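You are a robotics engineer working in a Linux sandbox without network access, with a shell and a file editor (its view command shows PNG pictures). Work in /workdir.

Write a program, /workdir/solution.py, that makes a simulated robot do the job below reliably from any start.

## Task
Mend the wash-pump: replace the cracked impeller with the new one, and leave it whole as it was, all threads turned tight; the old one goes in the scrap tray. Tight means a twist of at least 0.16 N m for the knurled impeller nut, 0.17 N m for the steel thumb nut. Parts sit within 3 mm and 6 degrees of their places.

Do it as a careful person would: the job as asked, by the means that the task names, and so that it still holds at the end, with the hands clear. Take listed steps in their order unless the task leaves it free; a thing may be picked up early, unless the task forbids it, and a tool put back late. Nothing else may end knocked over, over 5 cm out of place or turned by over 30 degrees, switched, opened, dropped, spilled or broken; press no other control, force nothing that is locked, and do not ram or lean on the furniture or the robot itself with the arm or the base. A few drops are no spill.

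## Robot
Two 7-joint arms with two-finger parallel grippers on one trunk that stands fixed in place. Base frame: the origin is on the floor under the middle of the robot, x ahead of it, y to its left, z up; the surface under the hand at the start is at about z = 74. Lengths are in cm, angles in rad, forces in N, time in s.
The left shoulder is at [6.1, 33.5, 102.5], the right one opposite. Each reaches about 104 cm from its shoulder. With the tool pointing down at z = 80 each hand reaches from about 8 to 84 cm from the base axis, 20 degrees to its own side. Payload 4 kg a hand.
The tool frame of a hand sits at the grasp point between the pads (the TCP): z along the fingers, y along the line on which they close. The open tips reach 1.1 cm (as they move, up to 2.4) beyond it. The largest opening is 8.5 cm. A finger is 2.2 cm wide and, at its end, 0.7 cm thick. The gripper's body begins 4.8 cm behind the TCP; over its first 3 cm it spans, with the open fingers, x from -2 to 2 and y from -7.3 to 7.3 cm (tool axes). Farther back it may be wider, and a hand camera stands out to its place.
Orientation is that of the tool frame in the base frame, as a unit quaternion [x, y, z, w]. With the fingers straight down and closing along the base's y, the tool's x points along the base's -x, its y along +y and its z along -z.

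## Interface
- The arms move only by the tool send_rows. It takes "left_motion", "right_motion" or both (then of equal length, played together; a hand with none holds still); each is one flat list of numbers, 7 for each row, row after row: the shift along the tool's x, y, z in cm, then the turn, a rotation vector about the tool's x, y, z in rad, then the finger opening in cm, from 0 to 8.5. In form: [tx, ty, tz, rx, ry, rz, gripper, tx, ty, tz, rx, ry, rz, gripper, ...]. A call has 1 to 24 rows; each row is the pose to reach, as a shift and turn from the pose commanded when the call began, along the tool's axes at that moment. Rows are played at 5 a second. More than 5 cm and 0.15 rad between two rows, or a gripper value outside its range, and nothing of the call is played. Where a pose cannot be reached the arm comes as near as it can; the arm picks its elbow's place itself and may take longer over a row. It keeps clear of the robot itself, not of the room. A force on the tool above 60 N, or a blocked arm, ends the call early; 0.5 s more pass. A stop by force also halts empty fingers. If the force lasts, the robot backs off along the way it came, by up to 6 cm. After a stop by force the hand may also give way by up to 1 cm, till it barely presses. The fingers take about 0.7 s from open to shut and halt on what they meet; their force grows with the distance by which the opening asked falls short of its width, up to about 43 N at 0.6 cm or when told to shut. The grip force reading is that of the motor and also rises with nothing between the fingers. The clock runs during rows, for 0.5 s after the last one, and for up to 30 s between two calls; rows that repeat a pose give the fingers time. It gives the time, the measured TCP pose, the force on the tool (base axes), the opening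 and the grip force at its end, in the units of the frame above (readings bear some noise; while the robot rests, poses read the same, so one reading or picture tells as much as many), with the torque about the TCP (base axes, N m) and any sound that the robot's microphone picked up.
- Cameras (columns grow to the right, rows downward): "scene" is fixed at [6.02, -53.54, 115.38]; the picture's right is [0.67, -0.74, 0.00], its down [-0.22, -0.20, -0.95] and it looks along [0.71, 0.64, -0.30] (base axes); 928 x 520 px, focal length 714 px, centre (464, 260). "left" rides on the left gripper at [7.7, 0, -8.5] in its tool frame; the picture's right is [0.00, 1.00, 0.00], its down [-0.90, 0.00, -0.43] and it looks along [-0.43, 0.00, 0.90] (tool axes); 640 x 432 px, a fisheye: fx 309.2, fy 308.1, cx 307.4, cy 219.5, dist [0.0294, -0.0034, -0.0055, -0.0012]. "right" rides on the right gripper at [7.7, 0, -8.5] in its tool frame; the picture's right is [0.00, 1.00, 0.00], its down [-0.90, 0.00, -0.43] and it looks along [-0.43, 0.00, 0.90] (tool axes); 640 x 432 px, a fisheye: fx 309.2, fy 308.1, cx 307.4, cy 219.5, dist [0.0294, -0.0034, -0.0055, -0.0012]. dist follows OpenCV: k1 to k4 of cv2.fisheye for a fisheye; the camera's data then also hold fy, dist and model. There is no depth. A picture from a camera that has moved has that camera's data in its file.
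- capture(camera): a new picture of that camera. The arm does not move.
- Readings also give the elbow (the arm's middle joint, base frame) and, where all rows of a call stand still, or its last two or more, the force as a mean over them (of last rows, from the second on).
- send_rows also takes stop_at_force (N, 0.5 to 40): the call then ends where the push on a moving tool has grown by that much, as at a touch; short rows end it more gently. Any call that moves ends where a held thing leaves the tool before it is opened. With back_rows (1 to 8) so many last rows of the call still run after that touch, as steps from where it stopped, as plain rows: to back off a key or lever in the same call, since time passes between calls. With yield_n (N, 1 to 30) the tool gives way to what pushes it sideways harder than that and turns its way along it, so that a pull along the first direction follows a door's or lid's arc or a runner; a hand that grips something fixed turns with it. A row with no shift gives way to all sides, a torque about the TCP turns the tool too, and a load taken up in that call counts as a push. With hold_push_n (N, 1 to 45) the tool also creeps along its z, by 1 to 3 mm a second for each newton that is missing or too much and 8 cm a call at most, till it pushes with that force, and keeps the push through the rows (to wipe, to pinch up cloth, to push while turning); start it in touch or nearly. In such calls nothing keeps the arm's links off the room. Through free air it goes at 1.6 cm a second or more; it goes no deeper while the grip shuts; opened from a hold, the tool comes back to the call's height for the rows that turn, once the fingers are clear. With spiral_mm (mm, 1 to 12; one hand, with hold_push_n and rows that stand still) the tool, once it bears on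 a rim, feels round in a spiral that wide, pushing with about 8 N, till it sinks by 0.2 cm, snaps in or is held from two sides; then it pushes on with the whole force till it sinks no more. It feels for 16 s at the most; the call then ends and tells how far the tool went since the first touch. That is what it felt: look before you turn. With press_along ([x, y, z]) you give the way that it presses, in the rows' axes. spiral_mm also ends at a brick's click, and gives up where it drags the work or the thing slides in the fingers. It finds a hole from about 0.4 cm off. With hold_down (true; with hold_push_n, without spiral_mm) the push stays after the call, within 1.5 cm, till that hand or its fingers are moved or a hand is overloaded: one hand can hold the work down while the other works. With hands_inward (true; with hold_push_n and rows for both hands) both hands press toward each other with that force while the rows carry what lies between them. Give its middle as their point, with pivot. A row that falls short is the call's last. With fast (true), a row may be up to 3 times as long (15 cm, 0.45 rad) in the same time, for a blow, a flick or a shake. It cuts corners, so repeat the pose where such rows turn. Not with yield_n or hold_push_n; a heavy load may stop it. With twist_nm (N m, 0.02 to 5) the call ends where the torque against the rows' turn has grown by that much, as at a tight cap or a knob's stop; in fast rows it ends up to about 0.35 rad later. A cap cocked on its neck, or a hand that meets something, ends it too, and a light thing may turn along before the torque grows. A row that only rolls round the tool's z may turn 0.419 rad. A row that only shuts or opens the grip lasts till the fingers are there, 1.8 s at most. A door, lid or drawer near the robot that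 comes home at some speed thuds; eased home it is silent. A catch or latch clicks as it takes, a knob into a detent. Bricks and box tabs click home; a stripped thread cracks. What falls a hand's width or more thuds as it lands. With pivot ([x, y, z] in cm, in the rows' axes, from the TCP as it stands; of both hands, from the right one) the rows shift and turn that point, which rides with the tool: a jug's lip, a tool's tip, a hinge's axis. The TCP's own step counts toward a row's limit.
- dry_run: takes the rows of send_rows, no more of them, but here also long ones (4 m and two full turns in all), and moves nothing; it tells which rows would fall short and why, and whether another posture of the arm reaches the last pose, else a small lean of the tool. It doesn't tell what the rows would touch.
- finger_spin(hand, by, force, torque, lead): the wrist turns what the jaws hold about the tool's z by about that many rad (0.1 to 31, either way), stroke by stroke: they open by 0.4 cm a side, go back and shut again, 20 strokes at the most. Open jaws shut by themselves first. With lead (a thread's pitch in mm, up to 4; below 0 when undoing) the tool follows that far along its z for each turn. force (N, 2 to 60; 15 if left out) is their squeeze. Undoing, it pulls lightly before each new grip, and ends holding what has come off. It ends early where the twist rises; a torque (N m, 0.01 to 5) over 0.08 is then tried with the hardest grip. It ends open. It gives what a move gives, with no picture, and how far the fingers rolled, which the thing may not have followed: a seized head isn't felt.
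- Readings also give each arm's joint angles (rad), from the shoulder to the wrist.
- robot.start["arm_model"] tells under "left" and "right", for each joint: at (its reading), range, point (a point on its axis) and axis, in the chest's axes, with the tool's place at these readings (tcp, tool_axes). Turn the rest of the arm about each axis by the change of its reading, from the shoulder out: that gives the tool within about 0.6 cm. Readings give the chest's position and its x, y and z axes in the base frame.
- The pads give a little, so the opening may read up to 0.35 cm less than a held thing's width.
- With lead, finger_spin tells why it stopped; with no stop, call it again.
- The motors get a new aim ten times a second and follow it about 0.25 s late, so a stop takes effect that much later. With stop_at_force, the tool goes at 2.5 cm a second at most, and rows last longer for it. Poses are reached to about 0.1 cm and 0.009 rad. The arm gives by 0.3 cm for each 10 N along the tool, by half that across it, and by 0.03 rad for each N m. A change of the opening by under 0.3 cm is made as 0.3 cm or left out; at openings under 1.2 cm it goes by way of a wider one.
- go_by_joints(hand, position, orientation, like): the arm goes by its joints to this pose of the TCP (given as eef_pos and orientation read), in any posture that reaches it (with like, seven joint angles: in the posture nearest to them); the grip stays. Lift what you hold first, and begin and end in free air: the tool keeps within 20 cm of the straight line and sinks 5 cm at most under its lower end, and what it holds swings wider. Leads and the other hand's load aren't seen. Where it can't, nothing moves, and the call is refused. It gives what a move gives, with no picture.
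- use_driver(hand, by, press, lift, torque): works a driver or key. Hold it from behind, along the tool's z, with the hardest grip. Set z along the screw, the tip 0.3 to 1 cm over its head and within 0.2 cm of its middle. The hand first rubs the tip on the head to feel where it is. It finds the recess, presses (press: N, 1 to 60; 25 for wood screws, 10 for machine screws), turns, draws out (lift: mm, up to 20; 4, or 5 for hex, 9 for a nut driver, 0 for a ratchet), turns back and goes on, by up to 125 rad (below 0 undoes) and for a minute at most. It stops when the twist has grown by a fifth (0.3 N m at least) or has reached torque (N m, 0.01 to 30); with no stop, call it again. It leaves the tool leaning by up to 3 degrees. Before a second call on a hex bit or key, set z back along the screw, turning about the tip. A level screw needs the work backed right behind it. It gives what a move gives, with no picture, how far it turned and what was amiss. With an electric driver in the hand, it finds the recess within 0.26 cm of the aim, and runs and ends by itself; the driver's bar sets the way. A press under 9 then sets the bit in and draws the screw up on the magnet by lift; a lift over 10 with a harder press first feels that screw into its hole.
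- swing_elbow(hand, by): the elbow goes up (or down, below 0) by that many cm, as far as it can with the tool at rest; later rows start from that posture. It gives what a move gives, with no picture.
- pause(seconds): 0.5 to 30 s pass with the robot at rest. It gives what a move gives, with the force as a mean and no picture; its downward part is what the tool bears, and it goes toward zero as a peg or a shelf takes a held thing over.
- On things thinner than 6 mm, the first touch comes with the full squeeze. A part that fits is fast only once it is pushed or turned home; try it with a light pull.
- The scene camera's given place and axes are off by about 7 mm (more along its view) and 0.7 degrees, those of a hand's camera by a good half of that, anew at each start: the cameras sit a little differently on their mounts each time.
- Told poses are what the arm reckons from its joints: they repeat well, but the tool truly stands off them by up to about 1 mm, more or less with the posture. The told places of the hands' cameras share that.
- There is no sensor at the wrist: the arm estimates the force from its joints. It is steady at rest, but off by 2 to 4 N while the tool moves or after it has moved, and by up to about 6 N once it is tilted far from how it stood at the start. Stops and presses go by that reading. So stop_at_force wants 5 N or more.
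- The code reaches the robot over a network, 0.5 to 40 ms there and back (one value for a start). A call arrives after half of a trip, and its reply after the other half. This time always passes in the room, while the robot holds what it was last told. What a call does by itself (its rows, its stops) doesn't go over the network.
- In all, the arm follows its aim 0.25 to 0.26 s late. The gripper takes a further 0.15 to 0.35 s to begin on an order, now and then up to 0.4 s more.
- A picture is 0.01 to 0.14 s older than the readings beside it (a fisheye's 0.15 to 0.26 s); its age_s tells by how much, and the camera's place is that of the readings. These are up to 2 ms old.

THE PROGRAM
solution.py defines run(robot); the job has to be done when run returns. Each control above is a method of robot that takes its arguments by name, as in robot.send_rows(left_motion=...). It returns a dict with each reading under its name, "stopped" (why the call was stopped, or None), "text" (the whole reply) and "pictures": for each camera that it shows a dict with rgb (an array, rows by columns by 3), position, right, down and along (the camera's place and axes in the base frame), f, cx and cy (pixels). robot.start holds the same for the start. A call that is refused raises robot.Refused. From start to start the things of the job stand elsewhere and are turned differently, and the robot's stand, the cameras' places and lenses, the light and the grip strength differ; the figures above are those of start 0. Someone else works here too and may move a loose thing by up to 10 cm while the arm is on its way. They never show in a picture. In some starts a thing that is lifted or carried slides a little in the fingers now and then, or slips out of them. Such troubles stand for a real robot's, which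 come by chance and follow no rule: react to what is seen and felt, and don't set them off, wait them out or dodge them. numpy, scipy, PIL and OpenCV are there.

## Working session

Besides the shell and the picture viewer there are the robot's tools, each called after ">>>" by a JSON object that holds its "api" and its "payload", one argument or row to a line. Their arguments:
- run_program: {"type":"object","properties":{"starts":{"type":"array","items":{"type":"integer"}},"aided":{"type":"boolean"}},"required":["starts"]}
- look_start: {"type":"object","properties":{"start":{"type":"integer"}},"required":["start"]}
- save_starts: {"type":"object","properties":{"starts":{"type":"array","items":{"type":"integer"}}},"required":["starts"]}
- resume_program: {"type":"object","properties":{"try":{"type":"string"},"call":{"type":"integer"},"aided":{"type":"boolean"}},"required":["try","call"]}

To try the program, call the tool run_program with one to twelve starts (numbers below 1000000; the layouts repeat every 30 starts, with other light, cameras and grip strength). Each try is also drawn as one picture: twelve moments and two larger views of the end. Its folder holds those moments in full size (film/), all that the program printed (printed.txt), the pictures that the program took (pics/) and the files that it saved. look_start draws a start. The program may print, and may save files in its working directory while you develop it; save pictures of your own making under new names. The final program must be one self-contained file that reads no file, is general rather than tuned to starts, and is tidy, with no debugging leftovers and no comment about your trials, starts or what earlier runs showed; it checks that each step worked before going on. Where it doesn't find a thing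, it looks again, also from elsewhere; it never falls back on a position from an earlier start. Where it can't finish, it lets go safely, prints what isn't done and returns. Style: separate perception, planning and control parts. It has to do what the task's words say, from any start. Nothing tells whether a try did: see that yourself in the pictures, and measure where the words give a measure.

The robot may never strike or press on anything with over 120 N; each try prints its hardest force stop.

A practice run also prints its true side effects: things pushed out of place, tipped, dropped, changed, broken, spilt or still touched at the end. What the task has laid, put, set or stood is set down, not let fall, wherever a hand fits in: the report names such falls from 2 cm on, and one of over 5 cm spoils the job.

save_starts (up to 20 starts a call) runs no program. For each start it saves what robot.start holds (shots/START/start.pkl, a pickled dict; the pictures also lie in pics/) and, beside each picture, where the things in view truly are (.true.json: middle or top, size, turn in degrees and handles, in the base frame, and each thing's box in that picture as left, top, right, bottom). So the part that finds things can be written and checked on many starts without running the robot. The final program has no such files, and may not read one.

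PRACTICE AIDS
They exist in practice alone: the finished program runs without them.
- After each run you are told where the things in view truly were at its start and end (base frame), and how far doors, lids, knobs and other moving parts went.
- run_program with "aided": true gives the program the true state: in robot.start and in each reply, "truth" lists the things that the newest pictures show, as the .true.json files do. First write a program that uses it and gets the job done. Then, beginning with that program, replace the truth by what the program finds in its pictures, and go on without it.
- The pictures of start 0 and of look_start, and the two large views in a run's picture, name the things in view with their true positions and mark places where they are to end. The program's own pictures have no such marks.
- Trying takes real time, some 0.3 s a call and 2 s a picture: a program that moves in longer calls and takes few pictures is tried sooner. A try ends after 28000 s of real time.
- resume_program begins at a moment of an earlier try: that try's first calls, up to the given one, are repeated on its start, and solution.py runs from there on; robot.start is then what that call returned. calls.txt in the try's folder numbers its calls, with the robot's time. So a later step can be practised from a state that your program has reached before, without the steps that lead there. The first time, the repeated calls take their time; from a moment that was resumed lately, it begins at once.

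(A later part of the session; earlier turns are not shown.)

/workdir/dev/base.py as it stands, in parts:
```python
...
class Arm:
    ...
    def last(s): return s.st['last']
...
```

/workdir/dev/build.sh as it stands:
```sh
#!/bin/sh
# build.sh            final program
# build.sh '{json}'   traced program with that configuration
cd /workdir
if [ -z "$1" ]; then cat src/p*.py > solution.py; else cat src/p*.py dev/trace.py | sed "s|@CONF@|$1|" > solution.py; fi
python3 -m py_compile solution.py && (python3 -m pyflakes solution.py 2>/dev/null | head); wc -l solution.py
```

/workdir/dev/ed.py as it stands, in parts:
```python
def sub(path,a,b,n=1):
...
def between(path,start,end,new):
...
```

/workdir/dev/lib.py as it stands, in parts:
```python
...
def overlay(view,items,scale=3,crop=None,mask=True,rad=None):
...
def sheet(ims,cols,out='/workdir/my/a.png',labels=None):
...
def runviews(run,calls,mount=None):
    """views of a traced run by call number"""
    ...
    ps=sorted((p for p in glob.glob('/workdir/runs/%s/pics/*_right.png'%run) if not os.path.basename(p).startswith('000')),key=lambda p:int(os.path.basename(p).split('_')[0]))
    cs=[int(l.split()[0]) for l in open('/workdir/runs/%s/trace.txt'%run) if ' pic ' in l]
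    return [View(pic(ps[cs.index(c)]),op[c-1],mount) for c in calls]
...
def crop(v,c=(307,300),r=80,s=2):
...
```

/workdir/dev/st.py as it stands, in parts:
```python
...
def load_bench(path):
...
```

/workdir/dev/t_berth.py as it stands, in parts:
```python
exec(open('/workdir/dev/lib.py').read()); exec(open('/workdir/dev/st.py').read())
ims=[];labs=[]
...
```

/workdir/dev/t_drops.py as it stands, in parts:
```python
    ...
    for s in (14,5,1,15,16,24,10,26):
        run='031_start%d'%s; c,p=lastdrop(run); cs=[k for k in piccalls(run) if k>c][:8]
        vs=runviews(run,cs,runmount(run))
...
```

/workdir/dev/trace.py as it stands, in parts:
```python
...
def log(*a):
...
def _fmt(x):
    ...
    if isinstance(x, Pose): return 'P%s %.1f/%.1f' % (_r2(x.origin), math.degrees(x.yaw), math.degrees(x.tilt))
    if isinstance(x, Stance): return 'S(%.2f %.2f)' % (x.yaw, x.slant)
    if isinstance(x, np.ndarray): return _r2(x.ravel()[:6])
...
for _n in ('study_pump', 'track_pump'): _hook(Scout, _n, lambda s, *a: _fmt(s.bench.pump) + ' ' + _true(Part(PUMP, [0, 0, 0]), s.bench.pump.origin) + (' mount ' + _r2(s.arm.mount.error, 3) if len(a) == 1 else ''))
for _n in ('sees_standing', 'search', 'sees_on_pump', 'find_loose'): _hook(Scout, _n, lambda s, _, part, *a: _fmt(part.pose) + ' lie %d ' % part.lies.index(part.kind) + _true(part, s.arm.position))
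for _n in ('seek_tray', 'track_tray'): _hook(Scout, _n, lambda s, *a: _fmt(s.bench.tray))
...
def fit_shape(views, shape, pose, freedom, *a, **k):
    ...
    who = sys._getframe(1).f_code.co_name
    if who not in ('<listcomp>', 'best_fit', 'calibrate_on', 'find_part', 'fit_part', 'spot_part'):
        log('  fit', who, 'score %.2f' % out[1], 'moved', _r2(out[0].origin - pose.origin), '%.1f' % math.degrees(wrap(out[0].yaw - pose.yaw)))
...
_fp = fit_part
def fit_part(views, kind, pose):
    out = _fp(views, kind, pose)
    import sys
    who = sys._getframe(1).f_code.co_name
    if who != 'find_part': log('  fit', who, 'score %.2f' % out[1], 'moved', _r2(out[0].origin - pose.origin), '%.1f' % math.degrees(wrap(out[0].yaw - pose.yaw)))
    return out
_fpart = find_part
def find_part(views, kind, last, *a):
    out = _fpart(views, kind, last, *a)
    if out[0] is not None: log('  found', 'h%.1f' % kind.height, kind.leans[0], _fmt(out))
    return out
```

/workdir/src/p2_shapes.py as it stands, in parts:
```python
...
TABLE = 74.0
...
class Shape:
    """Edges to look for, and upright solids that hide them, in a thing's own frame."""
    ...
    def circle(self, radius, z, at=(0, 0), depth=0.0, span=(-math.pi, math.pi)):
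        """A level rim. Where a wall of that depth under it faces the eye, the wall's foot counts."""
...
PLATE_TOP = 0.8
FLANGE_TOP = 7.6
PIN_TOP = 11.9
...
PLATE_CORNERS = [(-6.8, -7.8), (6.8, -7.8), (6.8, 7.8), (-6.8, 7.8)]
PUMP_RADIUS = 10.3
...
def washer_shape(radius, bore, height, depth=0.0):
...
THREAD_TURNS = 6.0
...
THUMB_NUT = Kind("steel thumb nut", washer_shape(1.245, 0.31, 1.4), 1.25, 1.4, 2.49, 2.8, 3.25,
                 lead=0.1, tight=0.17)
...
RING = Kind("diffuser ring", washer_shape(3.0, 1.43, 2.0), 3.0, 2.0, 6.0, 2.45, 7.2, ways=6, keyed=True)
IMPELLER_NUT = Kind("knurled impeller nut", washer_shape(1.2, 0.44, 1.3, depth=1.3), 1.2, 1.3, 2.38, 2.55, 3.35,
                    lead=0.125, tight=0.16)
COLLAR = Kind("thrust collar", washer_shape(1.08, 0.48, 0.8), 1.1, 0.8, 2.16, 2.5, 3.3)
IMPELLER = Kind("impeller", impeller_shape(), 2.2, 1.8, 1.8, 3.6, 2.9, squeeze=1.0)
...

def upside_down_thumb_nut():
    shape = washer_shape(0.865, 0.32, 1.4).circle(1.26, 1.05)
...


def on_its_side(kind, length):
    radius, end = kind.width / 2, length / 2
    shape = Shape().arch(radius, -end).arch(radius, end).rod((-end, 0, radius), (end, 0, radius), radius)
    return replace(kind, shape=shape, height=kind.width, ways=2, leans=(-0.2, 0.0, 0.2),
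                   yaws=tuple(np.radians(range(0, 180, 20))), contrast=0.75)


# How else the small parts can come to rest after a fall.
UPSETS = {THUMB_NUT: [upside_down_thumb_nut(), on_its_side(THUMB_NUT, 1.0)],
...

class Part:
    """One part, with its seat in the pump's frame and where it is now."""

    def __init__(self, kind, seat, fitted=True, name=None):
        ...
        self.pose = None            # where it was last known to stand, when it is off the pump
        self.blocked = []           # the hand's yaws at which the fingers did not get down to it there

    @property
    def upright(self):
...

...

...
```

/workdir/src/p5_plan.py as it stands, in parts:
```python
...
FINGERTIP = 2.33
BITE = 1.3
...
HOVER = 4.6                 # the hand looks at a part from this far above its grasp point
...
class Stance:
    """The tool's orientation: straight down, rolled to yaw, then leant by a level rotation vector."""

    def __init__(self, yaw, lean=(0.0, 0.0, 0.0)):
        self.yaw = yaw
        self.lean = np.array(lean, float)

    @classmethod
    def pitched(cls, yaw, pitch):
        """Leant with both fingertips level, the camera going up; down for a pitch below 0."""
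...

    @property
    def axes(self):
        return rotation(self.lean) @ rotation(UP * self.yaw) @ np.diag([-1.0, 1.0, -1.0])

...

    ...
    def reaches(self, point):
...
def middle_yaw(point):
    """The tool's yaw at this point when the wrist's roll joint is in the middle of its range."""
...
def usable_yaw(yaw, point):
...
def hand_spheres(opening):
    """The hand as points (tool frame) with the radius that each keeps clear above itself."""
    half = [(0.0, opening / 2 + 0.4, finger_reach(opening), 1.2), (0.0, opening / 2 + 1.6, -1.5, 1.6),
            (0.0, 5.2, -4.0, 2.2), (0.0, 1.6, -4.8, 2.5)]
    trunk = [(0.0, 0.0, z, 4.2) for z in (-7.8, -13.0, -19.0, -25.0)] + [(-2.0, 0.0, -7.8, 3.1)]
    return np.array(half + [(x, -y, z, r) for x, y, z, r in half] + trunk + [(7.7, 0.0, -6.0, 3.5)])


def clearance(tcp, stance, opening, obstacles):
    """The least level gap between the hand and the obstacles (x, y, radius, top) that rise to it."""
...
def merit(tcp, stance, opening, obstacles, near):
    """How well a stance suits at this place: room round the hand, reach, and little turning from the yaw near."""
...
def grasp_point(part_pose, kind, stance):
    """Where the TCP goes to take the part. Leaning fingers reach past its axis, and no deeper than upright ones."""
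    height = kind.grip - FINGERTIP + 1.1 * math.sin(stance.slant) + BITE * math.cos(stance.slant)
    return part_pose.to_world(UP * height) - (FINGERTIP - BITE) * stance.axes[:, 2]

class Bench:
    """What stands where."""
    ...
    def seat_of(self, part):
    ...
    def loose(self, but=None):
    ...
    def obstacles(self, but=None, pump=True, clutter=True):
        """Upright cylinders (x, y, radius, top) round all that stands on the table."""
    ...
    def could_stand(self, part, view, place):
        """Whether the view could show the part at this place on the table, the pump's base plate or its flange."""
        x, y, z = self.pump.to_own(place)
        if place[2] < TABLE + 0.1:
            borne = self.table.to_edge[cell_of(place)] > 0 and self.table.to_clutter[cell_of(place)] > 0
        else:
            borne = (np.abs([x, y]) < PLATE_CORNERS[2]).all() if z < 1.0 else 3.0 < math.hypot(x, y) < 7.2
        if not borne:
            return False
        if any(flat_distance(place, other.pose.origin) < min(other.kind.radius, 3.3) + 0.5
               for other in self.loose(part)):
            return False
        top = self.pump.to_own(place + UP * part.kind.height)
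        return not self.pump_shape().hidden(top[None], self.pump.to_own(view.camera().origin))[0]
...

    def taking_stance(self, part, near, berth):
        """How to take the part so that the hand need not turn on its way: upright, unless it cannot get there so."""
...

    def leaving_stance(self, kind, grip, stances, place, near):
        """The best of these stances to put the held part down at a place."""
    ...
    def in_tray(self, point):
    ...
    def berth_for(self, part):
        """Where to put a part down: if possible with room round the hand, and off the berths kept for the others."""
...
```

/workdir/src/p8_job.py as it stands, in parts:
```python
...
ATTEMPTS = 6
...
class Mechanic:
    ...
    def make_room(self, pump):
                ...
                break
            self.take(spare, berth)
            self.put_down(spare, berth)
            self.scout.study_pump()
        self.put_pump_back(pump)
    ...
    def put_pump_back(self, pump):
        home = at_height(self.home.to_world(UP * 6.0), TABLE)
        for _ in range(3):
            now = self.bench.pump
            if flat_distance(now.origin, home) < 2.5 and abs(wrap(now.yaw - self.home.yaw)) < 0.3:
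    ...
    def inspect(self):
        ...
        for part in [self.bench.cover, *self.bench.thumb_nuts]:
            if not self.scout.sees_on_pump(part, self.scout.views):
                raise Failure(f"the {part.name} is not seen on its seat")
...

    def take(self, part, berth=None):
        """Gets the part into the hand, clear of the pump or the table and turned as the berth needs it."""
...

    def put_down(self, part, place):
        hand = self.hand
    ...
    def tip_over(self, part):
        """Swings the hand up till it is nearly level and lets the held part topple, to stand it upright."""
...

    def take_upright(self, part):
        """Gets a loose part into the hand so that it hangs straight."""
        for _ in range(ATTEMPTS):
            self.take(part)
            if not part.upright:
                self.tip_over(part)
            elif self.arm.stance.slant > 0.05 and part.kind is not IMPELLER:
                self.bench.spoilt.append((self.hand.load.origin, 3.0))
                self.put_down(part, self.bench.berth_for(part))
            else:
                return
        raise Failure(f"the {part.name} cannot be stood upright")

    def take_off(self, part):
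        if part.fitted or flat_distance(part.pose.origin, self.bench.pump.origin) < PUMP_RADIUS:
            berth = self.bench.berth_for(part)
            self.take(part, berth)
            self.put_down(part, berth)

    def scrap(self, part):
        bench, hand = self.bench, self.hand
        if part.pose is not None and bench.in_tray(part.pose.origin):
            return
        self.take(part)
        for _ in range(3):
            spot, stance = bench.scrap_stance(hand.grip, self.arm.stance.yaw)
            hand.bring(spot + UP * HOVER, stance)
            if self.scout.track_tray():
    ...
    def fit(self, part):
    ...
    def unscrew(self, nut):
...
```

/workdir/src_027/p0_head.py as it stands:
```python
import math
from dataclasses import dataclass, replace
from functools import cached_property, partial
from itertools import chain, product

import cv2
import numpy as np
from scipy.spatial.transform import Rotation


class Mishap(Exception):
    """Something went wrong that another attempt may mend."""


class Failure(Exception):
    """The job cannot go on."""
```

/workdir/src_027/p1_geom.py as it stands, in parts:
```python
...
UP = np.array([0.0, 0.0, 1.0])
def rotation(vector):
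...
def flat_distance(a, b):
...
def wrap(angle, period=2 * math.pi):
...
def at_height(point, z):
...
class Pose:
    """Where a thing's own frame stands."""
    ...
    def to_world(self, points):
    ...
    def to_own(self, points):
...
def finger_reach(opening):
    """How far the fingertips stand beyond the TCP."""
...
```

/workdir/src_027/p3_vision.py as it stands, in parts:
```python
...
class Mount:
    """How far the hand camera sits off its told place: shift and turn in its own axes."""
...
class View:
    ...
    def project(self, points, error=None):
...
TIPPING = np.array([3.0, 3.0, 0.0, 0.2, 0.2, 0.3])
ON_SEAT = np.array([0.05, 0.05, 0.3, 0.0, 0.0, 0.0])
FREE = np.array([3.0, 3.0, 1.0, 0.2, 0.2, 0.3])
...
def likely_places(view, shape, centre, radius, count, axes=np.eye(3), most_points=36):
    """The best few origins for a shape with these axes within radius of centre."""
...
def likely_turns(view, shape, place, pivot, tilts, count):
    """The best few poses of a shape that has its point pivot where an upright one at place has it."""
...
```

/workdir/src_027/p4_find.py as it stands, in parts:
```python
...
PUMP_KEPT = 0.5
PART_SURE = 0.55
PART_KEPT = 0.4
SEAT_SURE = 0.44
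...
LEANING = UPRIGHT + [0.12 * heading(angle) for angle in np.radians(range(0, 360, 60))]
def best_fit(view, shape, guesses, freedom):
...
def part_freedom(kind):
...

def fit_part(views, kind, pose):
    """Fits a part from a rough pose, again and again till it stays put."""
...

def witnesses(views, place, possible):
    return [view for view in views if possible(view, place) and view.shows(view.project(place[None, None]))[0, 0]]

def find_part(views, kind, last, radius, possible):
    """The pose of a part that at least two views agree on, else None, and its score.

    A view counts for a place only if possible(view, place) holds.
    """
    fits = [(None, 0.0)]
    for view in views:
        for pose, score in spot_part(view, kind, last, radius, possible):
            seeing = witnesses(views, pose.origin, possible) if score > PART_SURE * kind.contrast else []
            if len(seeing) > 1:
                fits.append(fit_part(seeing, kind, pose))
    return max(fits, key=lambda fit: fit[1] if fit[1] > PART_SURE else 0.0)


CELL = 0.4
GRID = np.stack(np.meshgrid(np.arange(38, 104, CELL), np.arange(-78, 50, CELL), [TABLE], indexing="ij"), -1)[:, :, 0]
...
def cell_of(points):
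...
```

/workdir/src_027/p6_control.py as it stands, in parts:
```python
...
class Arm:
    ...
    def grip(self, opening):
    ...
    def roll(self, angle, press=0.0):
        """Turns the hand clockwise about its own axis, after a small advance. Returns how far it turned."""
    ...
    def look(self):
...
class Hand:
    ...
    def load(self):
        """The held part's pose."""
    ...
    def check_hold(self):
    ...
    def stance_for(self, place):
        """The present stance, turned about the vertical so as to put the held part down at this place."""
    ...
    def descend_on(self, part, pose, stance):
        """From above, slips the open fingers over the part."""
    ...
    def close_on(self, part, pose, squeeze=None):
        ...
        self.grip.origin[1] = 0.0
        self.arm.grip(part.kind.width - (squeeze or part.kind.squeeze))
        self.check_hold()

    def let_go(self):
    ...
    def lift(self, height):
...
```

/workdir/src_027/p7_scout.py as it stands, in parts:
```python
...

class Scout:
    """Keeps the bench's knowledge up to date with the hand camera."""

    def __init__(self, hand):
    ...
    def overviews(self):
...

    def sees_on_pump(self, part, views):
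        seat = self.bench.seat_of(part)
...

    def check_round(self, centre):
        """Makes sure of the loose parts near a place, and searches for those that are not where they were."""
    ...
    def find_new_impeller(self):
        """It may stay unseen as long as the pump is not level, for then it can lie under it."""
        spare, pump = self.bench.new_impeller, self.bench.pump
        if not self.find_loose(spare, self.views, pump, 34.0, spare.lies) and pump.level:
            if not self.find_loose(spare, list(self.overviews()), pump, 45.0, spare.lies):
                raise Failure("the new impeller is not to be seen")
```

```bash
cd /workdir && cat > dev/t_hand.py <<'E'
exec(open('/workdir/dev/lib.py').read())
import pickle
ims=[]
for k,(o,A,p) in enumerate(pickle.load(open('/workdir/runs/032_start1/hand.pkl','rb'))):
    S=36; u=np.arange(-11,13,1/S) if k==0 else np.arange(-8,8,1/S); z=np.arange(-17,3.5,1/S)
    U,Z=np.meshgrid(u,z); P=o+U[...,None]*A[:,k]+Z[...,None]*A[:,2]
    d=P-np.array(p['position']); px=np.stack([d@p['right'],d@p['down']],-1)/(d@p['along'])[...,None]*p['f']+[p['cx'],p['cy']]
    im=cv2.remap(np.asarray(p['rgb']),px.astype('f4'),None,cv2.INTER_CUBIC); im=(255*(im/255.)**0.6).astype('u1')
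    for a in range(int(u[0]),int(u[-1])+1,1):
        for b in range(-16,4,1): cv2.circle(im,(int((a-u[0])*S),int((b+17)*S)),2 if a and b%5 else 3,(255,0,0) if a and b%5 else (255,255,0),-1)
    ims.append(im)
Image.fromarray(np.hstack(ims)).save('/workdir/my/a.png')
E
python3 dev/t_hand.py
```

```text
(no output)
```

View /workdir/my/a.png

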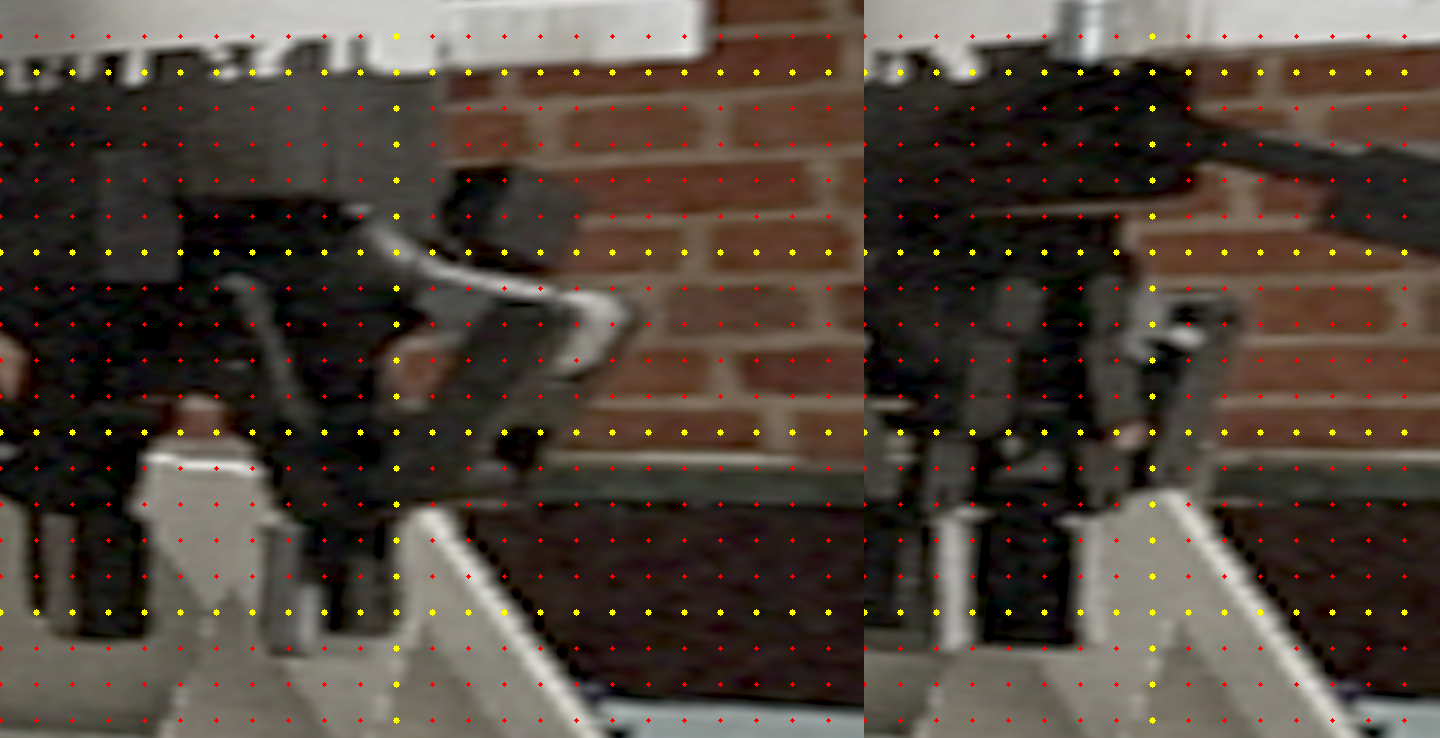

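```bash
cd /workdir && python3 - <<'E'
import pickle,numpy as np
from PIL import Image
d=pickle.load(open('/workdir/runs/032_start1/hand.pkl','rb'))
for o,A,p in d: print(o,A.round(2).tolist(),{k:v for k,v in p.items() if k!='rgb'})
Image.fromarray(np.asarray(d[0][2]['rgb'])).resize((696,390)).save('my/a.png')
E
```

```text
[ 37.98 -25.01 104.03] [[0.67, -0.74, -0.0], [-0.74, -0.67, -0.0], [-0.0, 0.0, -1.0]] {'position': array([ 13.55, 101.51, 111.28]), 'right': array([-0.8997, -0.4365,  0.    ]), 'down': array([-0.0702,  0.1446, -0.987 ]), 'along': array([ 0.4309, -0.888 , -0.1607]), 'f': 714.3, 'cx': 464.0, 'cy': 260.0, 'age_s': 0.096}
[ 37.98 -25.02 104.  ] [[0.75, 0.67, 0.0], [0.67, -0.75, 0.0], [0.0, -0.0, -1.0]] {'position': array([ 13.55, 101.51, 111.28]), 'right': array([-0.8997, -0.4365,  0.    ]), 'down': array([-0.0702,  0.1446, -0.987 ]), 'along': array([ 0.4309, -0.888 , -0.1607]), 'f': 714.3, 'cx': 464.0, 'cy': 260.0, 'age_s': 0.056}
```

View /workdir/my/a.png

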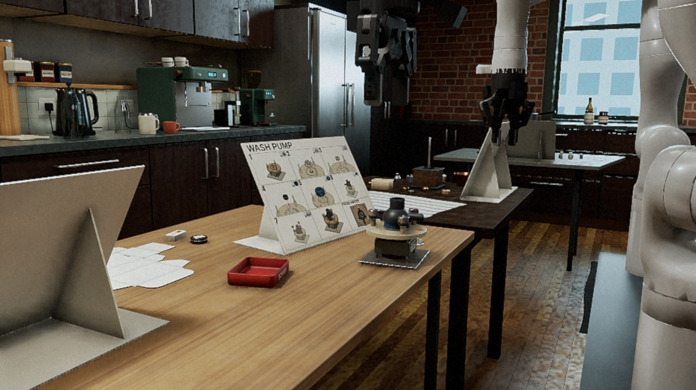

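>>> {"api": "run_program", "payload": {
  "starts": [0],
  "aided": true
}}

```text
start 0: the program ran to its end; ended at 22 s after 13 calls; force stops 0; side effects: none; picture: runs/033_start0/film.png
truly, at the start (base frame, cm): wash pump motor middle [69.9, -7.0, 80.8], turned -147.0 degrees; new impeller middle [64.1, -7.9, 74.9], turned -107.0 degrees; diffuser ring middle [70.1, -6.8, 83.4], turned -147.0 degrees; pump cover middle [70.6, -6.7, 87.0], turned -147.0 degrees; steel thumb nut middle [73.5, -11.5, 85.7], turned -147.0 degrees; steel thumb nut middle [73.0, -1.5, 85.1], turned -147.0 degrees; steel thumb nut middle [64.6, -6.9, 86.3], turned -147.0 degrees; scrap top [65.7, 14.5, 74.4], turned -57.0 degrees; scrap tray middle [65.7, 14.5, 75.4], turned -57.0 degrees
truly, at the end (base frame, cm): wash pump motor middle [69.9, -7.0, 80.8], turned -147.0 degrees; new impeller middle [64.1, -7.9, 74.9], turned -107.0 degrees; diffuser ring middle [70.1, -6.8, 83.4], turned -147.0 degrees; pump cover middle [70.6, -6.7, 87.0], turned -147.0 degrees; steel thumb nut middle [73.5, -11.5, 85.7], turned -147.0 degrees; steel thumb nut middle [73.0, -1.5, 85.1], turned -147.0 degrees; steel thumb nut middle [64.6, -6.9, 86.3], turned -147.0 degrees; scrap top [65.7, 14.5, 74.4], turned -57.0 degrees
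DEV LIMIT
```

```bash
cd /workdir && sed -i 's/032_start1/033_start0/; s/S=36/S=28/' dev/t_hand.py && python3 dev/t_hand.py
```

```text
(no output)
```

View /workdir/my/a.png

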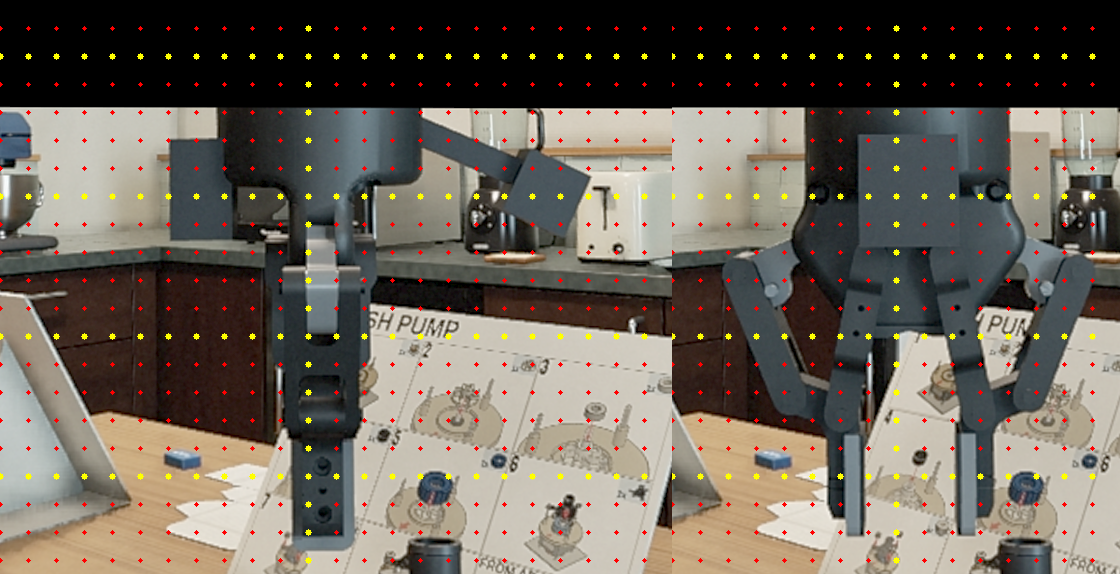

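```bash
cd /workdir && cp -r src src_031 && cat dev/ed.py && cat > /tmp/e1.py <<'E'
exec(open('/workdir/dev/ed.py').read())
# ---- shapes
between('p2_shapes.py','def upside_down_thumb_nut():','def on_its_side','''def upside_down(kind, shape, lean, **changes):
    """It is taken with the hand leaning back, so that tipping the hand forward turns it past its edge."""
    return replace(kind, shape=shape, leans=(lean,), **changes)


''')
between('p2_shapes.py','# How else the small parts','class Part:','''# How else the parts can come to rest after a fall.
UPSETS = {
    THUMB_NUT: [upside_down(THUMB_NUT, washer_shape(0.865, 0.32, 1.4).circle(1.26, 1.05), -0.2, grip=2.55, contrast=0.8),
                on_its_side(THUMB_NUT, 1.0)],
    RING: [upside_down(RING, Shape().circle(3.0, 2.0).circle(2.7, 2.0).circle(1.43, 0.25), -0.6),
           on_its_side(RING, 2.0)],
    IMPELLER_NUT: [on_its_side(IMPELLER_NUT, 1.3)],
    COLLAR: [on_its_side(COLLAR, 0.8)],
    IMPELLER: [upside_down(IMPELLER, washer_shape(2.19, 0.45, 1.8), -0.6, width=4.38, grip=2.6, gap=5.6)]}


''')
sub('p2_shapes.py','''    return replace(kind, shape=shape, height=kind.width, ways=2, leans=(-0.2, 0.0, 0.2),
                   yaws=''','''    return replace(kind, shape=shape, height=kind.width, grip=max(kind.grip, radius + 1.3), ways=2,
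                   leans=(-0.2, 0.0, 0.2), yaws=''')
sub('p2_shapes.py','''did not get down to it there
''','''did not get down to it there
        self.missed = []            # the places where the fingers closed without finding it
''')
# ---- perception
between('p4_find.py','def fit_part(views','def witnesses','''def fit_part(views, kind, pose, freedom=None):
    """Fits a part from a rough pose, again and again till it stays put."""
    for _ in range(5):
        before = pose
        pose, score = fit_shape(views, kind.shape, pose, part_freedom(kind) if freedom is None else freedom)
        if flat_distance(pose.origin, before.origin) < 0.15 and abs(wrap(pose.yaw - before.yaw)) < 0.015:
            break
    return pose, score / kind.contrast


def fit_fallen(views, kind, pose):
    """Fits a part that stands level on its floor, unless it fits clearly better askew or raised."""
    level = fit_part(views, kind, Pose.upright(pose.origin, pose.yaw))
    askew, score = fit_part(views, kind, pose, FREE)
    return (askew, score - 0.1) if score - 0.1 > level[1] else level


def spot_part(view, kind, last, radius, possible):
    """The likely poses of a part within radius of its last pose and at that height, each with its score."""
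    fits = []
    for axes in (rotation(UP * (last.yaw + yaw)) for yaw in kind.yaws):
        places = likely_places(view, kind.marks or kind.shape, last.origin, radius, 20, axes)
        for place in [place for place in places if possible(view, place)][:4]:
            if kind.marks:
                guesses = likely_turns(view, kind.shape, place, UP * kind.height, LEANING, 2)
                fits.append(best_fit(view, kind.shape, guesses, TIPPING))
            else:
                fits.append(fit_shape([view], kind.shape, Pose(place, axes), part_freedom(kind)))
    return fits


''')
between('p4_find.py','def find_part(views','CELL = 0.4','''def find_part(views, kind, last, radius, possible):
    """The poses of a part that at least two views agree on, each with its score.

    A view counts for a place only if possible(view, place) holds.
    """
    fits = []
    for view in views:
        for pose, score in spot_part(view, kind, last, radius, possible):
            seeing = witnesses(views, pose.origin, possible) if score > PART_SURE * kind.contrast else []
            if len(seeing) > 1:
                fits.append(fit_fallen(seeing, kind, at_floor(pose, last)))
    return [fit for fit in fits if fit[1] > PART_SURE]


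'''.replace('at_floor(pose, last)','Pose(at_height(pose.origin, last.origin[2]), pose.axes)'))
E
python3 /tmp/e1.py
```

```text
def sub(path,a,b,n=1):
    path='/workdir/src/'+path if '/' not in path else path
    s=open(path).read(); assert s.count(a)==n,(path,a,s.count(a)); open(path,'w').write(s.replace(a,b))
def between(path,start,end,new):
    path='/workdir/src/'+path if '/' not in path else path
    s=open(path).read(); i=s.index(start); j=len(s) if end is None else s.index(end,i); open(path,'w').write(s[:i]+new+s[j:])
```

```bash
cd /workdir && cat > /tmp/e2.py <<'E'
exec(open('/workdir/dev/ed.py').read())
sub('p5_plan.py','''then leant by a level rotation vector."""

    def __init__(self, yaw, lean=(0.0, 0.0, 0.0)):
        self.yaw = yaw
        self.lean = np.array(lean, float)
''','''then leant by a level rotation vector."""

    def __init__(self, yaw, lean=(0.0, 0.0, 0.0), shy=False):
        self.yaw = yaw
        self.lean = np.array(lean, float)
        self.shy = shy              # whether only a corner of the fingertips takes the part, to keep off the pump
''')
between('p5_plan.py','    half = [(0.0, opening','def clearance','''    half = [(0.0, opening / 2 + 0.4, finger_reach(opening), 1.2), (0.0, opening / 2 + 1.6, -1.5, 1.6),
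            (0.0, opening / 4 + 4.4, -4.0, 1.8), (0.0, 1.6, -4.8, 2.1), (0.0, 4.0, -7.8, 2.4), (-4.3, 0.7, -8.5, 1.3)]
    trunk = [(0.0, 0.0, z, 4.2) for z in (-10.4, -15.0, -20.0, -25.0)]
    return np.array(half + [(x, -y, z, r) for x, y, z, r in half] + trunk + [(7.7, 0.0, -6.0, 3.5)])


''')
between('p5_plan.py','    height = kind.grip - FINGERTIP + 1.1','class Bench:','''    tips = kind.grip - FINGERTIP
    height = tips + 1.1 * math.sin(stance.slant) + BITE * math.cos(stance.slant)
    point = part_pose.to_world(UP * height) - (FINGERTIP - BITE) * stance.axes[:, 2]
    return point + stance.shy * (0.7 * stance.axes[:, 0] + UP * min((kind.height - tips) / 2, 0.45))


''')
between('p5_plan.py','        x, y, z = self.pump.to_own(place)\n        if place[2]','        top = self.pump.to_own(place + UP','''        x, y, z = self.pump.to_own(place)
        over_plate = (np.abs([x, y]) < PLATE_CORNERS[2]).all()
        if place[2] < TABLE + 0.1:
            borne = min(self.table.to_edge[cell_of(place)], self.table.to_clutter[cell_of(place)]) > 0
            borne &= not (over_plate and self.pump.level)
        else:
            borne = over_plate if z < 1.0 else part.kind.width / 2 < math.hypot(x, y) < 7.2
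        if not borne or any(other.covers(place) for other in self.loose(part)):
            return False
''')
sub('p2_shapes.py','''    @property
    def place(self):''','''    def covers(self, place):
        """Whether the part, as it stands, takes up this place on the table."""
        discs = np.vstack([self.kind.shape.solids[:, :3], [0.0, 0.0, min(self.kind.radius, 3.3)]])
        return (np.linalg.norm(discs[:, :2] - self.pose.to_own(place)[:2], axis=1) < discs[:, 2] + 0.5).any()

    @property
    def place(self):''')
between('p5_plan.py','    def taking_stance(','    def leaving_stance','''    def ways_to_take(self, part):
        """The stances in which the hand gets down to the part without meeting the pump."""
        kind, pose = part.kind, self.seat_of(part) if part.fitted else part.pose
        yaws = [usable_yaw(pose.yaw + 2 * math.pi * way / kind.ways, pose.origin) for way in range(kind.ways)]
        if part.fitted:
            return [Stance(yaw) for yaw in yaws]
        things = self.obstacles(but=part, clutter=False)
        pump = np.vstack([things[things[:, 3] > max(pose.origin[2], TABLE + 6.0) + 0.5], things[-1]])
        stances = [Stance.pitched(yaw, pitch) for yaw in yaws for pitch in kind.leans]
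        points = {stance: grasp_point(pose, kind, stance) for stance in stances + [Stance(yaw, shy=True) for yaw in yaws]}
        return [stance for stance, point in points.items()
                if stance.reaches(point + UP * HOVER) and clearance(point, stance, kind.gap, pump) > -0.1]

    def taking_stance(self, part, near, berth):
        """How to take the part so that the hand need not turn on its way: upright, unless it cannot get there so."""
        kind, pose = part.kind, self.seat_of(part) if part.fitted else part.pose
        here, there = self.obstacles(but=part, pump=not part.fitted), self.obstacles(but=part)
        here = np.vstack([here[here[:, 3] > pose.origin[2] + 0.1], here[-1]])

        def score(stance):
            point = grasp_point(pose, kind, stance)
            total = merit(point, stance, kind.gap, here, near) - (2.4 + 2 * stance.slant) * (stance.slant > 0)
            total -= 4 * stance.shy + 2 * sum(abs(wrap(stance.yaw - yaw, math.pi)) < 0.4 for yaw in part.blocked)
            if berth is not None:
                return min(total, merit(point + berth - pose.origin, stance, kind.gap, there, near))
            on_pump = stance.yaw + (self.pump.yaw - pose.yaw) * kind.keyed
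            return total - 5 * max(abs(wrap(on_pump - middle_yaw(self.pump.origin))) - 2.5, 0)

        stances = self.ways_to_take(part)
        if not stances:
            raise Failure(f"the {part.name} lies where the hand cannot get at it")
        return max(stances, key=score)

    def strays(self):
        """The parts that have fallen on or next to the pump, and that the hand can get at now."""
        return (part for part in self.kept if part.pose is not None and len(part.blocked) < 2
                and flat_distance(part.pose.origin, self.pump.origin) < PUMP_RADIUS and self.ways_to_take(part))

''')
# ---- control
sub('p6_control.py','''        self.arm.grip(part.kind.width - (squeeze or part.kind.squeeze))
        self.check_hold()''','''        self.arm.grip(part.kind.width - (squeeze or part.kind.squeeze))
        part.missed = [] if self.holding else [*part.missed, pose.origin]
        self.check_hold()''')
# ---- scout
between('p7_scout.py','    def sees_on_pump(','    def check_round(','''    def seat_score(self, part, views):
        seat = self.bench.seat_of(part)
        pose, score = fit_shape(views, part.kind.shape, seat, ON_SEAT, reaches=(3, 2, 2))
        return score if np.linalg.norm(pose.origin - seat.origin) < 0.3 else 0.0

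    def confirm_on_pump(self, part):
        view = self.arm.look()
        if not (self.track_pump(view) and self.seat_score(part, [view]) > SEAT_SURE):
            self.search(part, self.bench.seat_of(part))
            if not part.seated:
                raise Mishap("it is not on its seat")

    def seat_sightings(self, part):
        """Whether the latest views show the part on the pump. For a nut they also tell how far it is undone."""
        for part.turns in (part.turns, THREAD_TURNS, THREAD_TURNS / 2, 0.0):
            score = self.seat_score(part, self.views)
            if score > SEAT_SURE:
                return [Sighting(score + PART_SURE - SEAT_SURE, self.bench.seat_of(part), None)]
        return []

    def loose_sightings(self, part, lies, views, last, radius, floors=(0.0,)):
        """Where the views show the part in one of these lies, on a floor at one of these heights."""
        possible = partial(self.bench.could_stand, part)
        lasts = [Pose.upright(at_height(last.origin, TABLE + floor), last.yaw) for floor in floors]
        return [Sighting(score, pose, lie) for lie, last in product(lies, lasts)
                for pose, score in find_part(views, lie, last, radius, possible)]

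    def sightings(self, part, last):
        """Look by look, what may be the part: on its seat, close by, on the pump, or anywhere on the table."""
        near_pump = flat_distance(last.origin, self.bench.pump.origin) < PUMP_RADIUS
        if near_pump:
            self.study_pump()
            yield self.seat_sightings(part)
        yield self.loose_sightings(part, part.lies, self.look_round(last.origin), last, 18.0)
        if not near_pump:
            self.study_pump()
        yield self.loose_sightings(part, part.lies, self.views, self.bench.pump, PUMP_RADIUS, (0.0, PLATE_TOP, FLANGE_TOP))
        yield self.loose_sightings(part, part.lies, list(self.overviews()), last, 45.0)

    def search(self, part, last):
        """Finds a part that is not at its last pose. It looks on till it sees it plainly, else takes the best guess."""
        def trust(sighting):
            return sighting.score - 0.15 * sum(flat_distance(sighting.pose.origin, place) < 1.0 for place in part.missed)

        part.pose, part.fitted, part.kind = None, False, part.lies[0]
        found = []
        for batch in self.sightings(part, last):
            found += batch
            if any(trust(sighting) > PART_PLAIN for sighting in found):
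                break
        if not found:
            raise Failure(f"the {part.name} is not to be found")
        best = max(found, key=trust)
        if best.lie is None:
            part.fitted = True
        else:
            part.pose, part.kind = best.pose, best.lie

''')
between('p7_scout.py','        spare, pump = self.bench.new_impeller',None,'''        spare, pump = self.bench.new_impeller, self.bench.pump
        found = self.loose_sightings(spare, [spare.kind], self.views, pump, 34.0)
        if pump.level:
            found = found or self.loose_sightings(spare, spare.lies, list(self.overviews()), pump, 45.0)
            if not found:
                raise Failure("the new impeller is not to be seen")
        _, spare.pose, spare.kind = max(found, key=lambda sighting: sighting.score, default=(0.0, None, spare.kind))
''')
sub('p7_scout.py','''

class Scout:''','''

class Sighting(NamedTuple):
    score: float
    pose: Pose
    lie: Kind                       # None for a part on its seat


class Scout:''')
sub('p0_head.py','''from itertools import chain, product
''','''from itertools import chain, product
from typing import NamedTuple
''')
sub('p4_find.py','PART_SURE = 0.55\n','PART_PLAIN = 0.7\nPART_SURE = 0.55\n')
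# ---- job
sub('p8_job.py','if not self.scout.sees_on_pump(part, self.scout.views):','if self.scout.seat_score(part, self.scout.views) < SEAT_SURE:')
sub('p8_job.py','''            self.take(spare, berth)
            self.put_down(spare, berth)
''','''            self.move_to(spare, berth)
''')
between('p8_job.py','    def take(self, part','    def put_down(','''    def take_from_seat(self, part, berth):
        """Gets the part off the pump, turned as the berth needs it."""
        bench, hand, arm = self.bench, self.hand, self.arm
        if part.kind.lead:
            self.unscrew(part)
            arm.roll(arm.stance.yaw - hand.stance_for(berth).yaw)
        else:
            stance = self.scout.hover_at_seat(part, lambda _: bench.taking_stance(part, arm.stance.yaw, berth))
            hand.descend_on(part, bench.seat_of(part), stance)
            hand.close_on(part, bench.seat_of(part))
        self.lift_off(part)

    def take_loose(self, part, berth):
        """Picks the part up. Returns the stance in which it did."""
        stance = self.scout.hover_over(part, berth)
        self.hand.descend_on(part, part.pose, stance)
        self.hand.close_on(part, part.pose)
        self.lift_off(part)
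        return stance

    def lift_off(self, part):
        self.hand.lift(TABLE + PIN_TOP + 0.7 - self.hand.load.origin[2] if part.fitted else 0.9)
        part.fitted, part.pose = False, None
        for other in self.bench.parts:
            other.blocked = []

    def move_to(self, part, berth):
        (self.take_from_seat if part.fitted else self.take_loose)(part, berth)
        self.put_down(part, berth)

''')
between('p8_job.py','    def take_upright(','        for _ in range(3):\n            spot','''    def take_upright(self, part):
        """Gets a loose part into the hand so that it hangs straight. Only an impeller may be held leaning."""
        for _ in range(ATTEMPTS):
            stance = self.take_loose(part, None)
            if not part.upright:
                self.tip_over(part)
            elif stance.shy or self.hand.load.tilt > 0.05 or (stance.slant > 0 and part.kind is not IMPELLER):
                self.bench.spoilt.append((self.hand.load.origin, 3.0))
                self.put_down(part, self.bench.berth_for(part))
            else:
                return
        raise Failure(f"the {part.name} cannot be stood upright")

    def take_off(self, part):
        """Moves the part to its berth, and then those that have fallen by the pump."""
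        for each in chain([part] * part.fitted, self.bench.strays()):
            self.move_to(each, self.bench.berth_for(each))

    def scrap(self, part):
        bench, hand = self.bench, self.hand
        if part.fitted:
            self.take_from_seat(part, None)
        elif bench.in_tray(part.pose.origin):
            return
        else:
            self.take_upright(part)
''')
sub('/workdir/dev/trace.py',"('sees_standing', 'search', 'sees_on_pump', 'find_loose')","('sees_standing', 'search', 'seat_score')")
between('/workdir/dev/trace.py','_fpart = find_part',None,'''_fpart = find_part
def find_part(views, kind, last, *a):
    out = _fpart(views, kind, last, *a); seen = []
    for p, s in sorted(out, key=lambda o: -o[1]):
        if all(flat_distance(p.origin, q) > 1 for q in seen): seen.append(p.origin); log('  found', 'h%.1f' % kind.height, kind.leans[0], _fmt((p, s)))
    return out
''')
sub('/workdir/dev/trace.py',"'S(%.2f %.2f)' % (x.yaw, x.slant)","'S(%.2f %.2f%s)' % (x.yaw, x.slant, ' shy' * x.shy)")
sub('/workdir/dev/trace.py',"'fit_part', 'spot_part')","'fit_part', 'spot_part', 'seat_score')")
sub('/workdir/dev/trace.py',"if who != 'find_part':","if who not in ('find_part', 'fit_fallen'):")
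sub('/workdir/dev/trace.py',"def fit_part(views, kind, pose):\n    out = _fp(views, kind, pose)","def fit_part(views, kind, pose, *a):\n    out = _fp(views, kind, pose, *a)")
E
python3 /tmp/e2.py && dev/build.sh && grep -h "fit sees_on_pump" -A1 runs/027_*/trace.txt runs/023_*/trace.txt | grep -v "^--" | paste - - | awk '{s=$6; n=""; for(i=1;i<=NF;i++) if($i=="sees_on_pump" && i>6){n=$(i+1)" "$(i+2)}; r=($0~/-> True/)?"T":"F"; a[n" "r]=a[n" "r]" "s} END{for(k in a){m=split(a[k],v," "); asort(v); print k, m, v[1], v[int(m*0.1)+1], v[int(m/2)+1], v[m]}}' 2>&1 | sort
```

```text
2028 solution.py
cover -> T 47 0.53 0.57 0.66 0.82
cracked impeller T 1 0.69 0.69 0.69 0.69
diffuser ring T 24 0.66 0.69 0.72 0.78
knurled impeller T 24 0.49 0.51 0.63 0.72
new impeller T 24 0.46 0.51 0.55 0.60
thrust collar T 24 0.49 0.52 0.57 0.73
thumb nut F 6 0.15 0.15 0.16 0.62
thumb nut T 141 0.47 0.58 0.66 0.77
```

```bash
cd /workdir && cat > /tmp/e3.py <<'E'
exec(open('/workdir/dev/ed.py').read())
sub('p2_shapes.py','''        self.blocked = []  ''','''        self.astray = False         # whether it got there by mishap
        self.blocked = []  ''')
between('p5_plan.py','    def strays(self):','    def leaving_stance','''    def strays(self):
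        """The parts that have gone astray and that the hand can get at now."""
        return (part for part in self.kept if part.astray and len(part.blocked) < 2 and self.ways_to_take(part))

''')
sub('p7_scout.py','''        if best.lie is None:
            part.fitted = True
        else:
            part.pose''','''        part.fitted, part.astray = best.lie is None, best.lie is not None
        if part.astray:
            part.pose''')
sub('p8_job.py','part.fitted, part.pose = False, None\n','part.fitted, part.astray, part.pose = False, False, None\n')
sub('p8_job.py','and then those that have fallen by the pump','and then those that have gone astray')
E
python3 /tmp/e3.py; cat > dev/t_search.py <<'E'
exec(open('/workdir/dev/lib.py').read()); exec(open('/workdir/dev/st.py').read())
import re
def episodes(run):
    L=open('/workdir/runs/%s/trace.txt'%run).read().split('\n'); step=0
    for i,l in enumerate(L):
        g=re.search(r'== STEP (\d+)',l)
        if g: step=int(g.group(1))
        if 'DROPPED' in l:
            name=l[l.index('DROPPED')+8:].split(' r ')[0]; g=re.search(r'true \[(.*?)\] \S+/(\d+)',l)
            true=np.array([float(x) for x in g.group(1).split(',')]) if g else None
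            pics=[];mount=None;pump=None
            for m in L[i:]:
                if ' pic ' in m: pics.append(int(m.split()[0]))
                if ' search ' in m: break
            for m in L[:i][::-1]:
                if ' mount ' in m and mount is None: mount=np.array([float(x) for x in m.split(' mount ')[1].strip('[] ').split()])
            yield step,name,true,(g.group(2) if g else '?'),pics,mount
def show(tag,part,b,views,last,radius,floors,true):
    out=[]
    for lie in part.lies:
        for f in floors:
            for p,s in find_part(views,lie,Pose.upright(at_height(last,TABLE+f)),radius,partial(b.could_stand,part)):
                out.append((s,part.lies.index(lie),p))
    out.sort(key=lambda o:-o[0]); seen=[]; txt=[]
    for s,k,p in out:
        if all(flat_distance(p.origin,q)>1 or k!=j for q,j in seen):
            seen.append((p.origin,k)); d=flat_distance(p.to_world(UP*part.lies[k].height/2),true) if true is not None else -1
            txt.append('%.2f L%d %s z%.1f t%d'%(s,k,'d%.1f'%d if 0<=d<2 else 'FALSE(%.0f,%.0f)'%tuple(p.origin[:2]),p.origin[2]-74,math.degrees(p.tilt)))
    print('   ',tag,' | '.join(txt[:4]),flush=True)
for s in sys.argv[1:]:
    run='031_start'+s
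    for step,name,true,tilt,pics,err in episodes(run):
        b=load_bench('/workdir/runs/%s/state_%02d.pkl'%(run,step)); part=[p for p in b.parts if p.name==name][0]; part.fitted=False; part.pose=None
        m=Mount(); m.error=err; vs=runviews(run,pics[:8],m); t=time.time()
        print(s,name,'z%.1f'%(true[2]-74) if true is not None else '?','t'+tilt)
        mid=lambda v:np.mean([w.told.origin for w in v],0)
        sets=[vs[:4],vs[4:8]] if len(vs)>4 else [vs]
        sets.sort(key=lambda v:flat_distance(mid(v),b.pump.origin))
        show('close',part,b,sets[-1],mid(sets[-1]),18.0,(0.0,),true)
        if len(sets)>1: show('pump ',part,b,sets[0],b.pump.origin,PUMP_RADIUS,(0.0,PLATE_TOP,FLANGE_TOP),true)
E
(python3 dev/t_search.py 1 10 11 12 14 15 > /tmp/s1.txt 2>&1 &  python3 dev/t_search.py 16 2 24 26 4 5 > /tmp/s2.txt 2>&1; wait); sleep 20; cat /tmp/s1.txt /tmp/s2.txt | cut -c1-170
```

```text
1 diffuser ring z1.0 t180
    close 0.71 L0 d0.2 z0.0 t0 | 0.59 L1 d0.2 z0.0 t0
    pump  
1 cracked impeller z0.9 t177
    close 0.63 L1 d0.2 z0.0 t0
    pump  0.61 L1 d0.2 z0.0 t0
10 diffuser ring z10.6 t42
    close 
    pump  
11 cover z2.6 t0
    close 0.78 L0 d0.3 z0.0 t0
    pump  0.75 L0 d0.3 z0.0 t0
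11 knurled impeller nut ? t?
    close 0.80 L0 FALSE(60,-22) z0.0 t0 | 0.60 L1 FALSE(60,-22) z-0.8 t10
11 thrust collar ? t?
    close 0.59 L1 FALSE(71,-10) z3.7 t45 | 0.56 L1 FALSE(74,11) z0.0 t0
    pump  0.80 L0 FALSE(61,-5) z7.6 t0 | 0.58 L1 FALSE(68,-8) z-0.8 t18
11 cracked impeller ? t?
    close 0.70 L0 FALSE(65,17) z0.0 t0
    pump  
11 new impeller ? t?
    close 
    pump  0.63 L0 FALSE(61,-5) z8.5 t0
12 thumb nut 2 z0.7 t0
    close 0.79 L0 d0.1 z0.0 t0 | 0.73 L2 d0.1 z1.3 t76 | 0.58 L2 d1.1 z0.0 t0 | 0.56 L1 d0.2 z0.0 t0
    pump  0.82 L0 d0.1 z0.0 t0 | 0.60 L1 d0.1 z0.0 t0
14 thumb nut 2 z0.7 t0
    close 0.86 L0 d0.1 z0.0 t0 | 0.84 L2 d0.1 z0.9 t79 | 0.82 L2 d0.0 z0.9 t76 | 0.81 L2 d0.0 z1.2 t82
14 thrust collar z8.0 t0
    close 0.58 L1 FALSE(72,7) z0.6 t5
    pump  0.73 L0 d0.0 z7.6 t0
14 cracked impeller z8.9 t0
    close 
    pump  0.69 L0 d0.0 z8.0 t0
15 thumb nut 3 z1.5 t0
    close 0.72 L2 FALSE(72,9) z1.6 t50 | 0.60 L2 FALSE(65,8) z1.6 t59 | 0.58 L2 FALSE(73,9) z1.6 t64 | 0.55 L2 FALSE(64,4) z0.0 t0
    pump  0.61 L0 d0.2 z0.8 t0
15 thrust collar z8.0 t0
    close 0.68 L1 FALSE(65,5) z0.0 t0 | 0.65 L1 FALSE(65,4) z0.0 t0 | 0.64 L1 FALSE(65,2) z0.0 t0 | 0.60 L1 FALSE(73,-1) z-1.2 t22
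    pump  0.71 L0 d0.0 z7.6 t0 | 0.69 L1 d0.0 z8.0 t80 | 0.57 L1 FALSE(60,-17) z7.6 t0
15 cracked impeller z0.9 t178
    close 0.77 L1 d0.1 z0.0 t0
    pump  0.68 L1 d0.1 z0.0 t0
16 cover z3.5 t9
    close 0.61 L0 d0.3 z1.0 t9
    pump  
2 thumb nut 2 z0.7 t0
    close 0.84 L0 d0.1 z0.0 t0 | 0.83 L2 d0.1 z1.4 t80 | 0.61 L1 d0.1 z0.0 t0
    pump  0.76 L0 d0.1 z0.0 t0 | 0.61 L1 d0.1 z0.0 t0
24 thumb nut 3 z8.3 t0
    close 0.56 L2 FALSE(77,12) z0.0 t0
    pump  0.61 L0 d0.1 z7.6 t0
26 cover z2.9 t5
    close 0.68 L0 d0.1 z0.3 t4
26 diffuser ring z10.5 t87
    close 
    pump  1.03 L2 d0.3 z7.6 t0 | 0.57 L2 d1.7 z7.6 t0
4 diffuser ring z1.0 t180
    close 0.64 L0 d0.1 z0.0 t0 | 0.55 L1 d0.1 z0.0 t0
    pump  
4 knurled impeller nut z-72.2 t92
    close 
5 thumb nut 2 z0.7 t180
    close 0.90 L1 d0.0 z0.0 t0 | 0.82 L2 d0.1 z0.5 t62 | 0.79 L2 d0.1 z0.5 t60 | 0.74 L0 d0.1 z0.0 t0
5 cover z2.6 t0
    close 0.80 L0 d0.3 z0.0 t0
5 cracked impeller z8.9 t0
    close 
    pump  0.61 L0 d0.0 z8.0 t0
```

```bash
cd /workdir && cat > dev/t_ring.py <<'E'
sys_argv=__import__('sys').argv; __import__('sys').argv=sys_argv[:1]
exec(open('/workdir/dev/t_search.py').read())
ims=[]
for s in ('1','4'):
    run='031_start'+s
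    step,name,true,tilt,pics,err=next(episodes(run)); m=Mount(); m.error=err; vs=runviews(run,pics[4:8],m)
    kind=UPSETS[RING][0]; pose=fit_part(vs,kind,Pose.upright(at_height(true,TABLE)))[0]
    for v in vs[:2]:
        c=v.project(true[None])[0]; ims.append(crop(v,c,55,3))
    c=np.round(vs[0].project(true[None])[0]).astype(int)
    ims.append(overlay(vs[0],[(kind.shape,pose)],3,(c[0]-55,c[1]-55,c[0]+55,c[1]+55)))
sheet(ims,3)
E
python3 dev/t_ring.py
```

```text
(no output)
```

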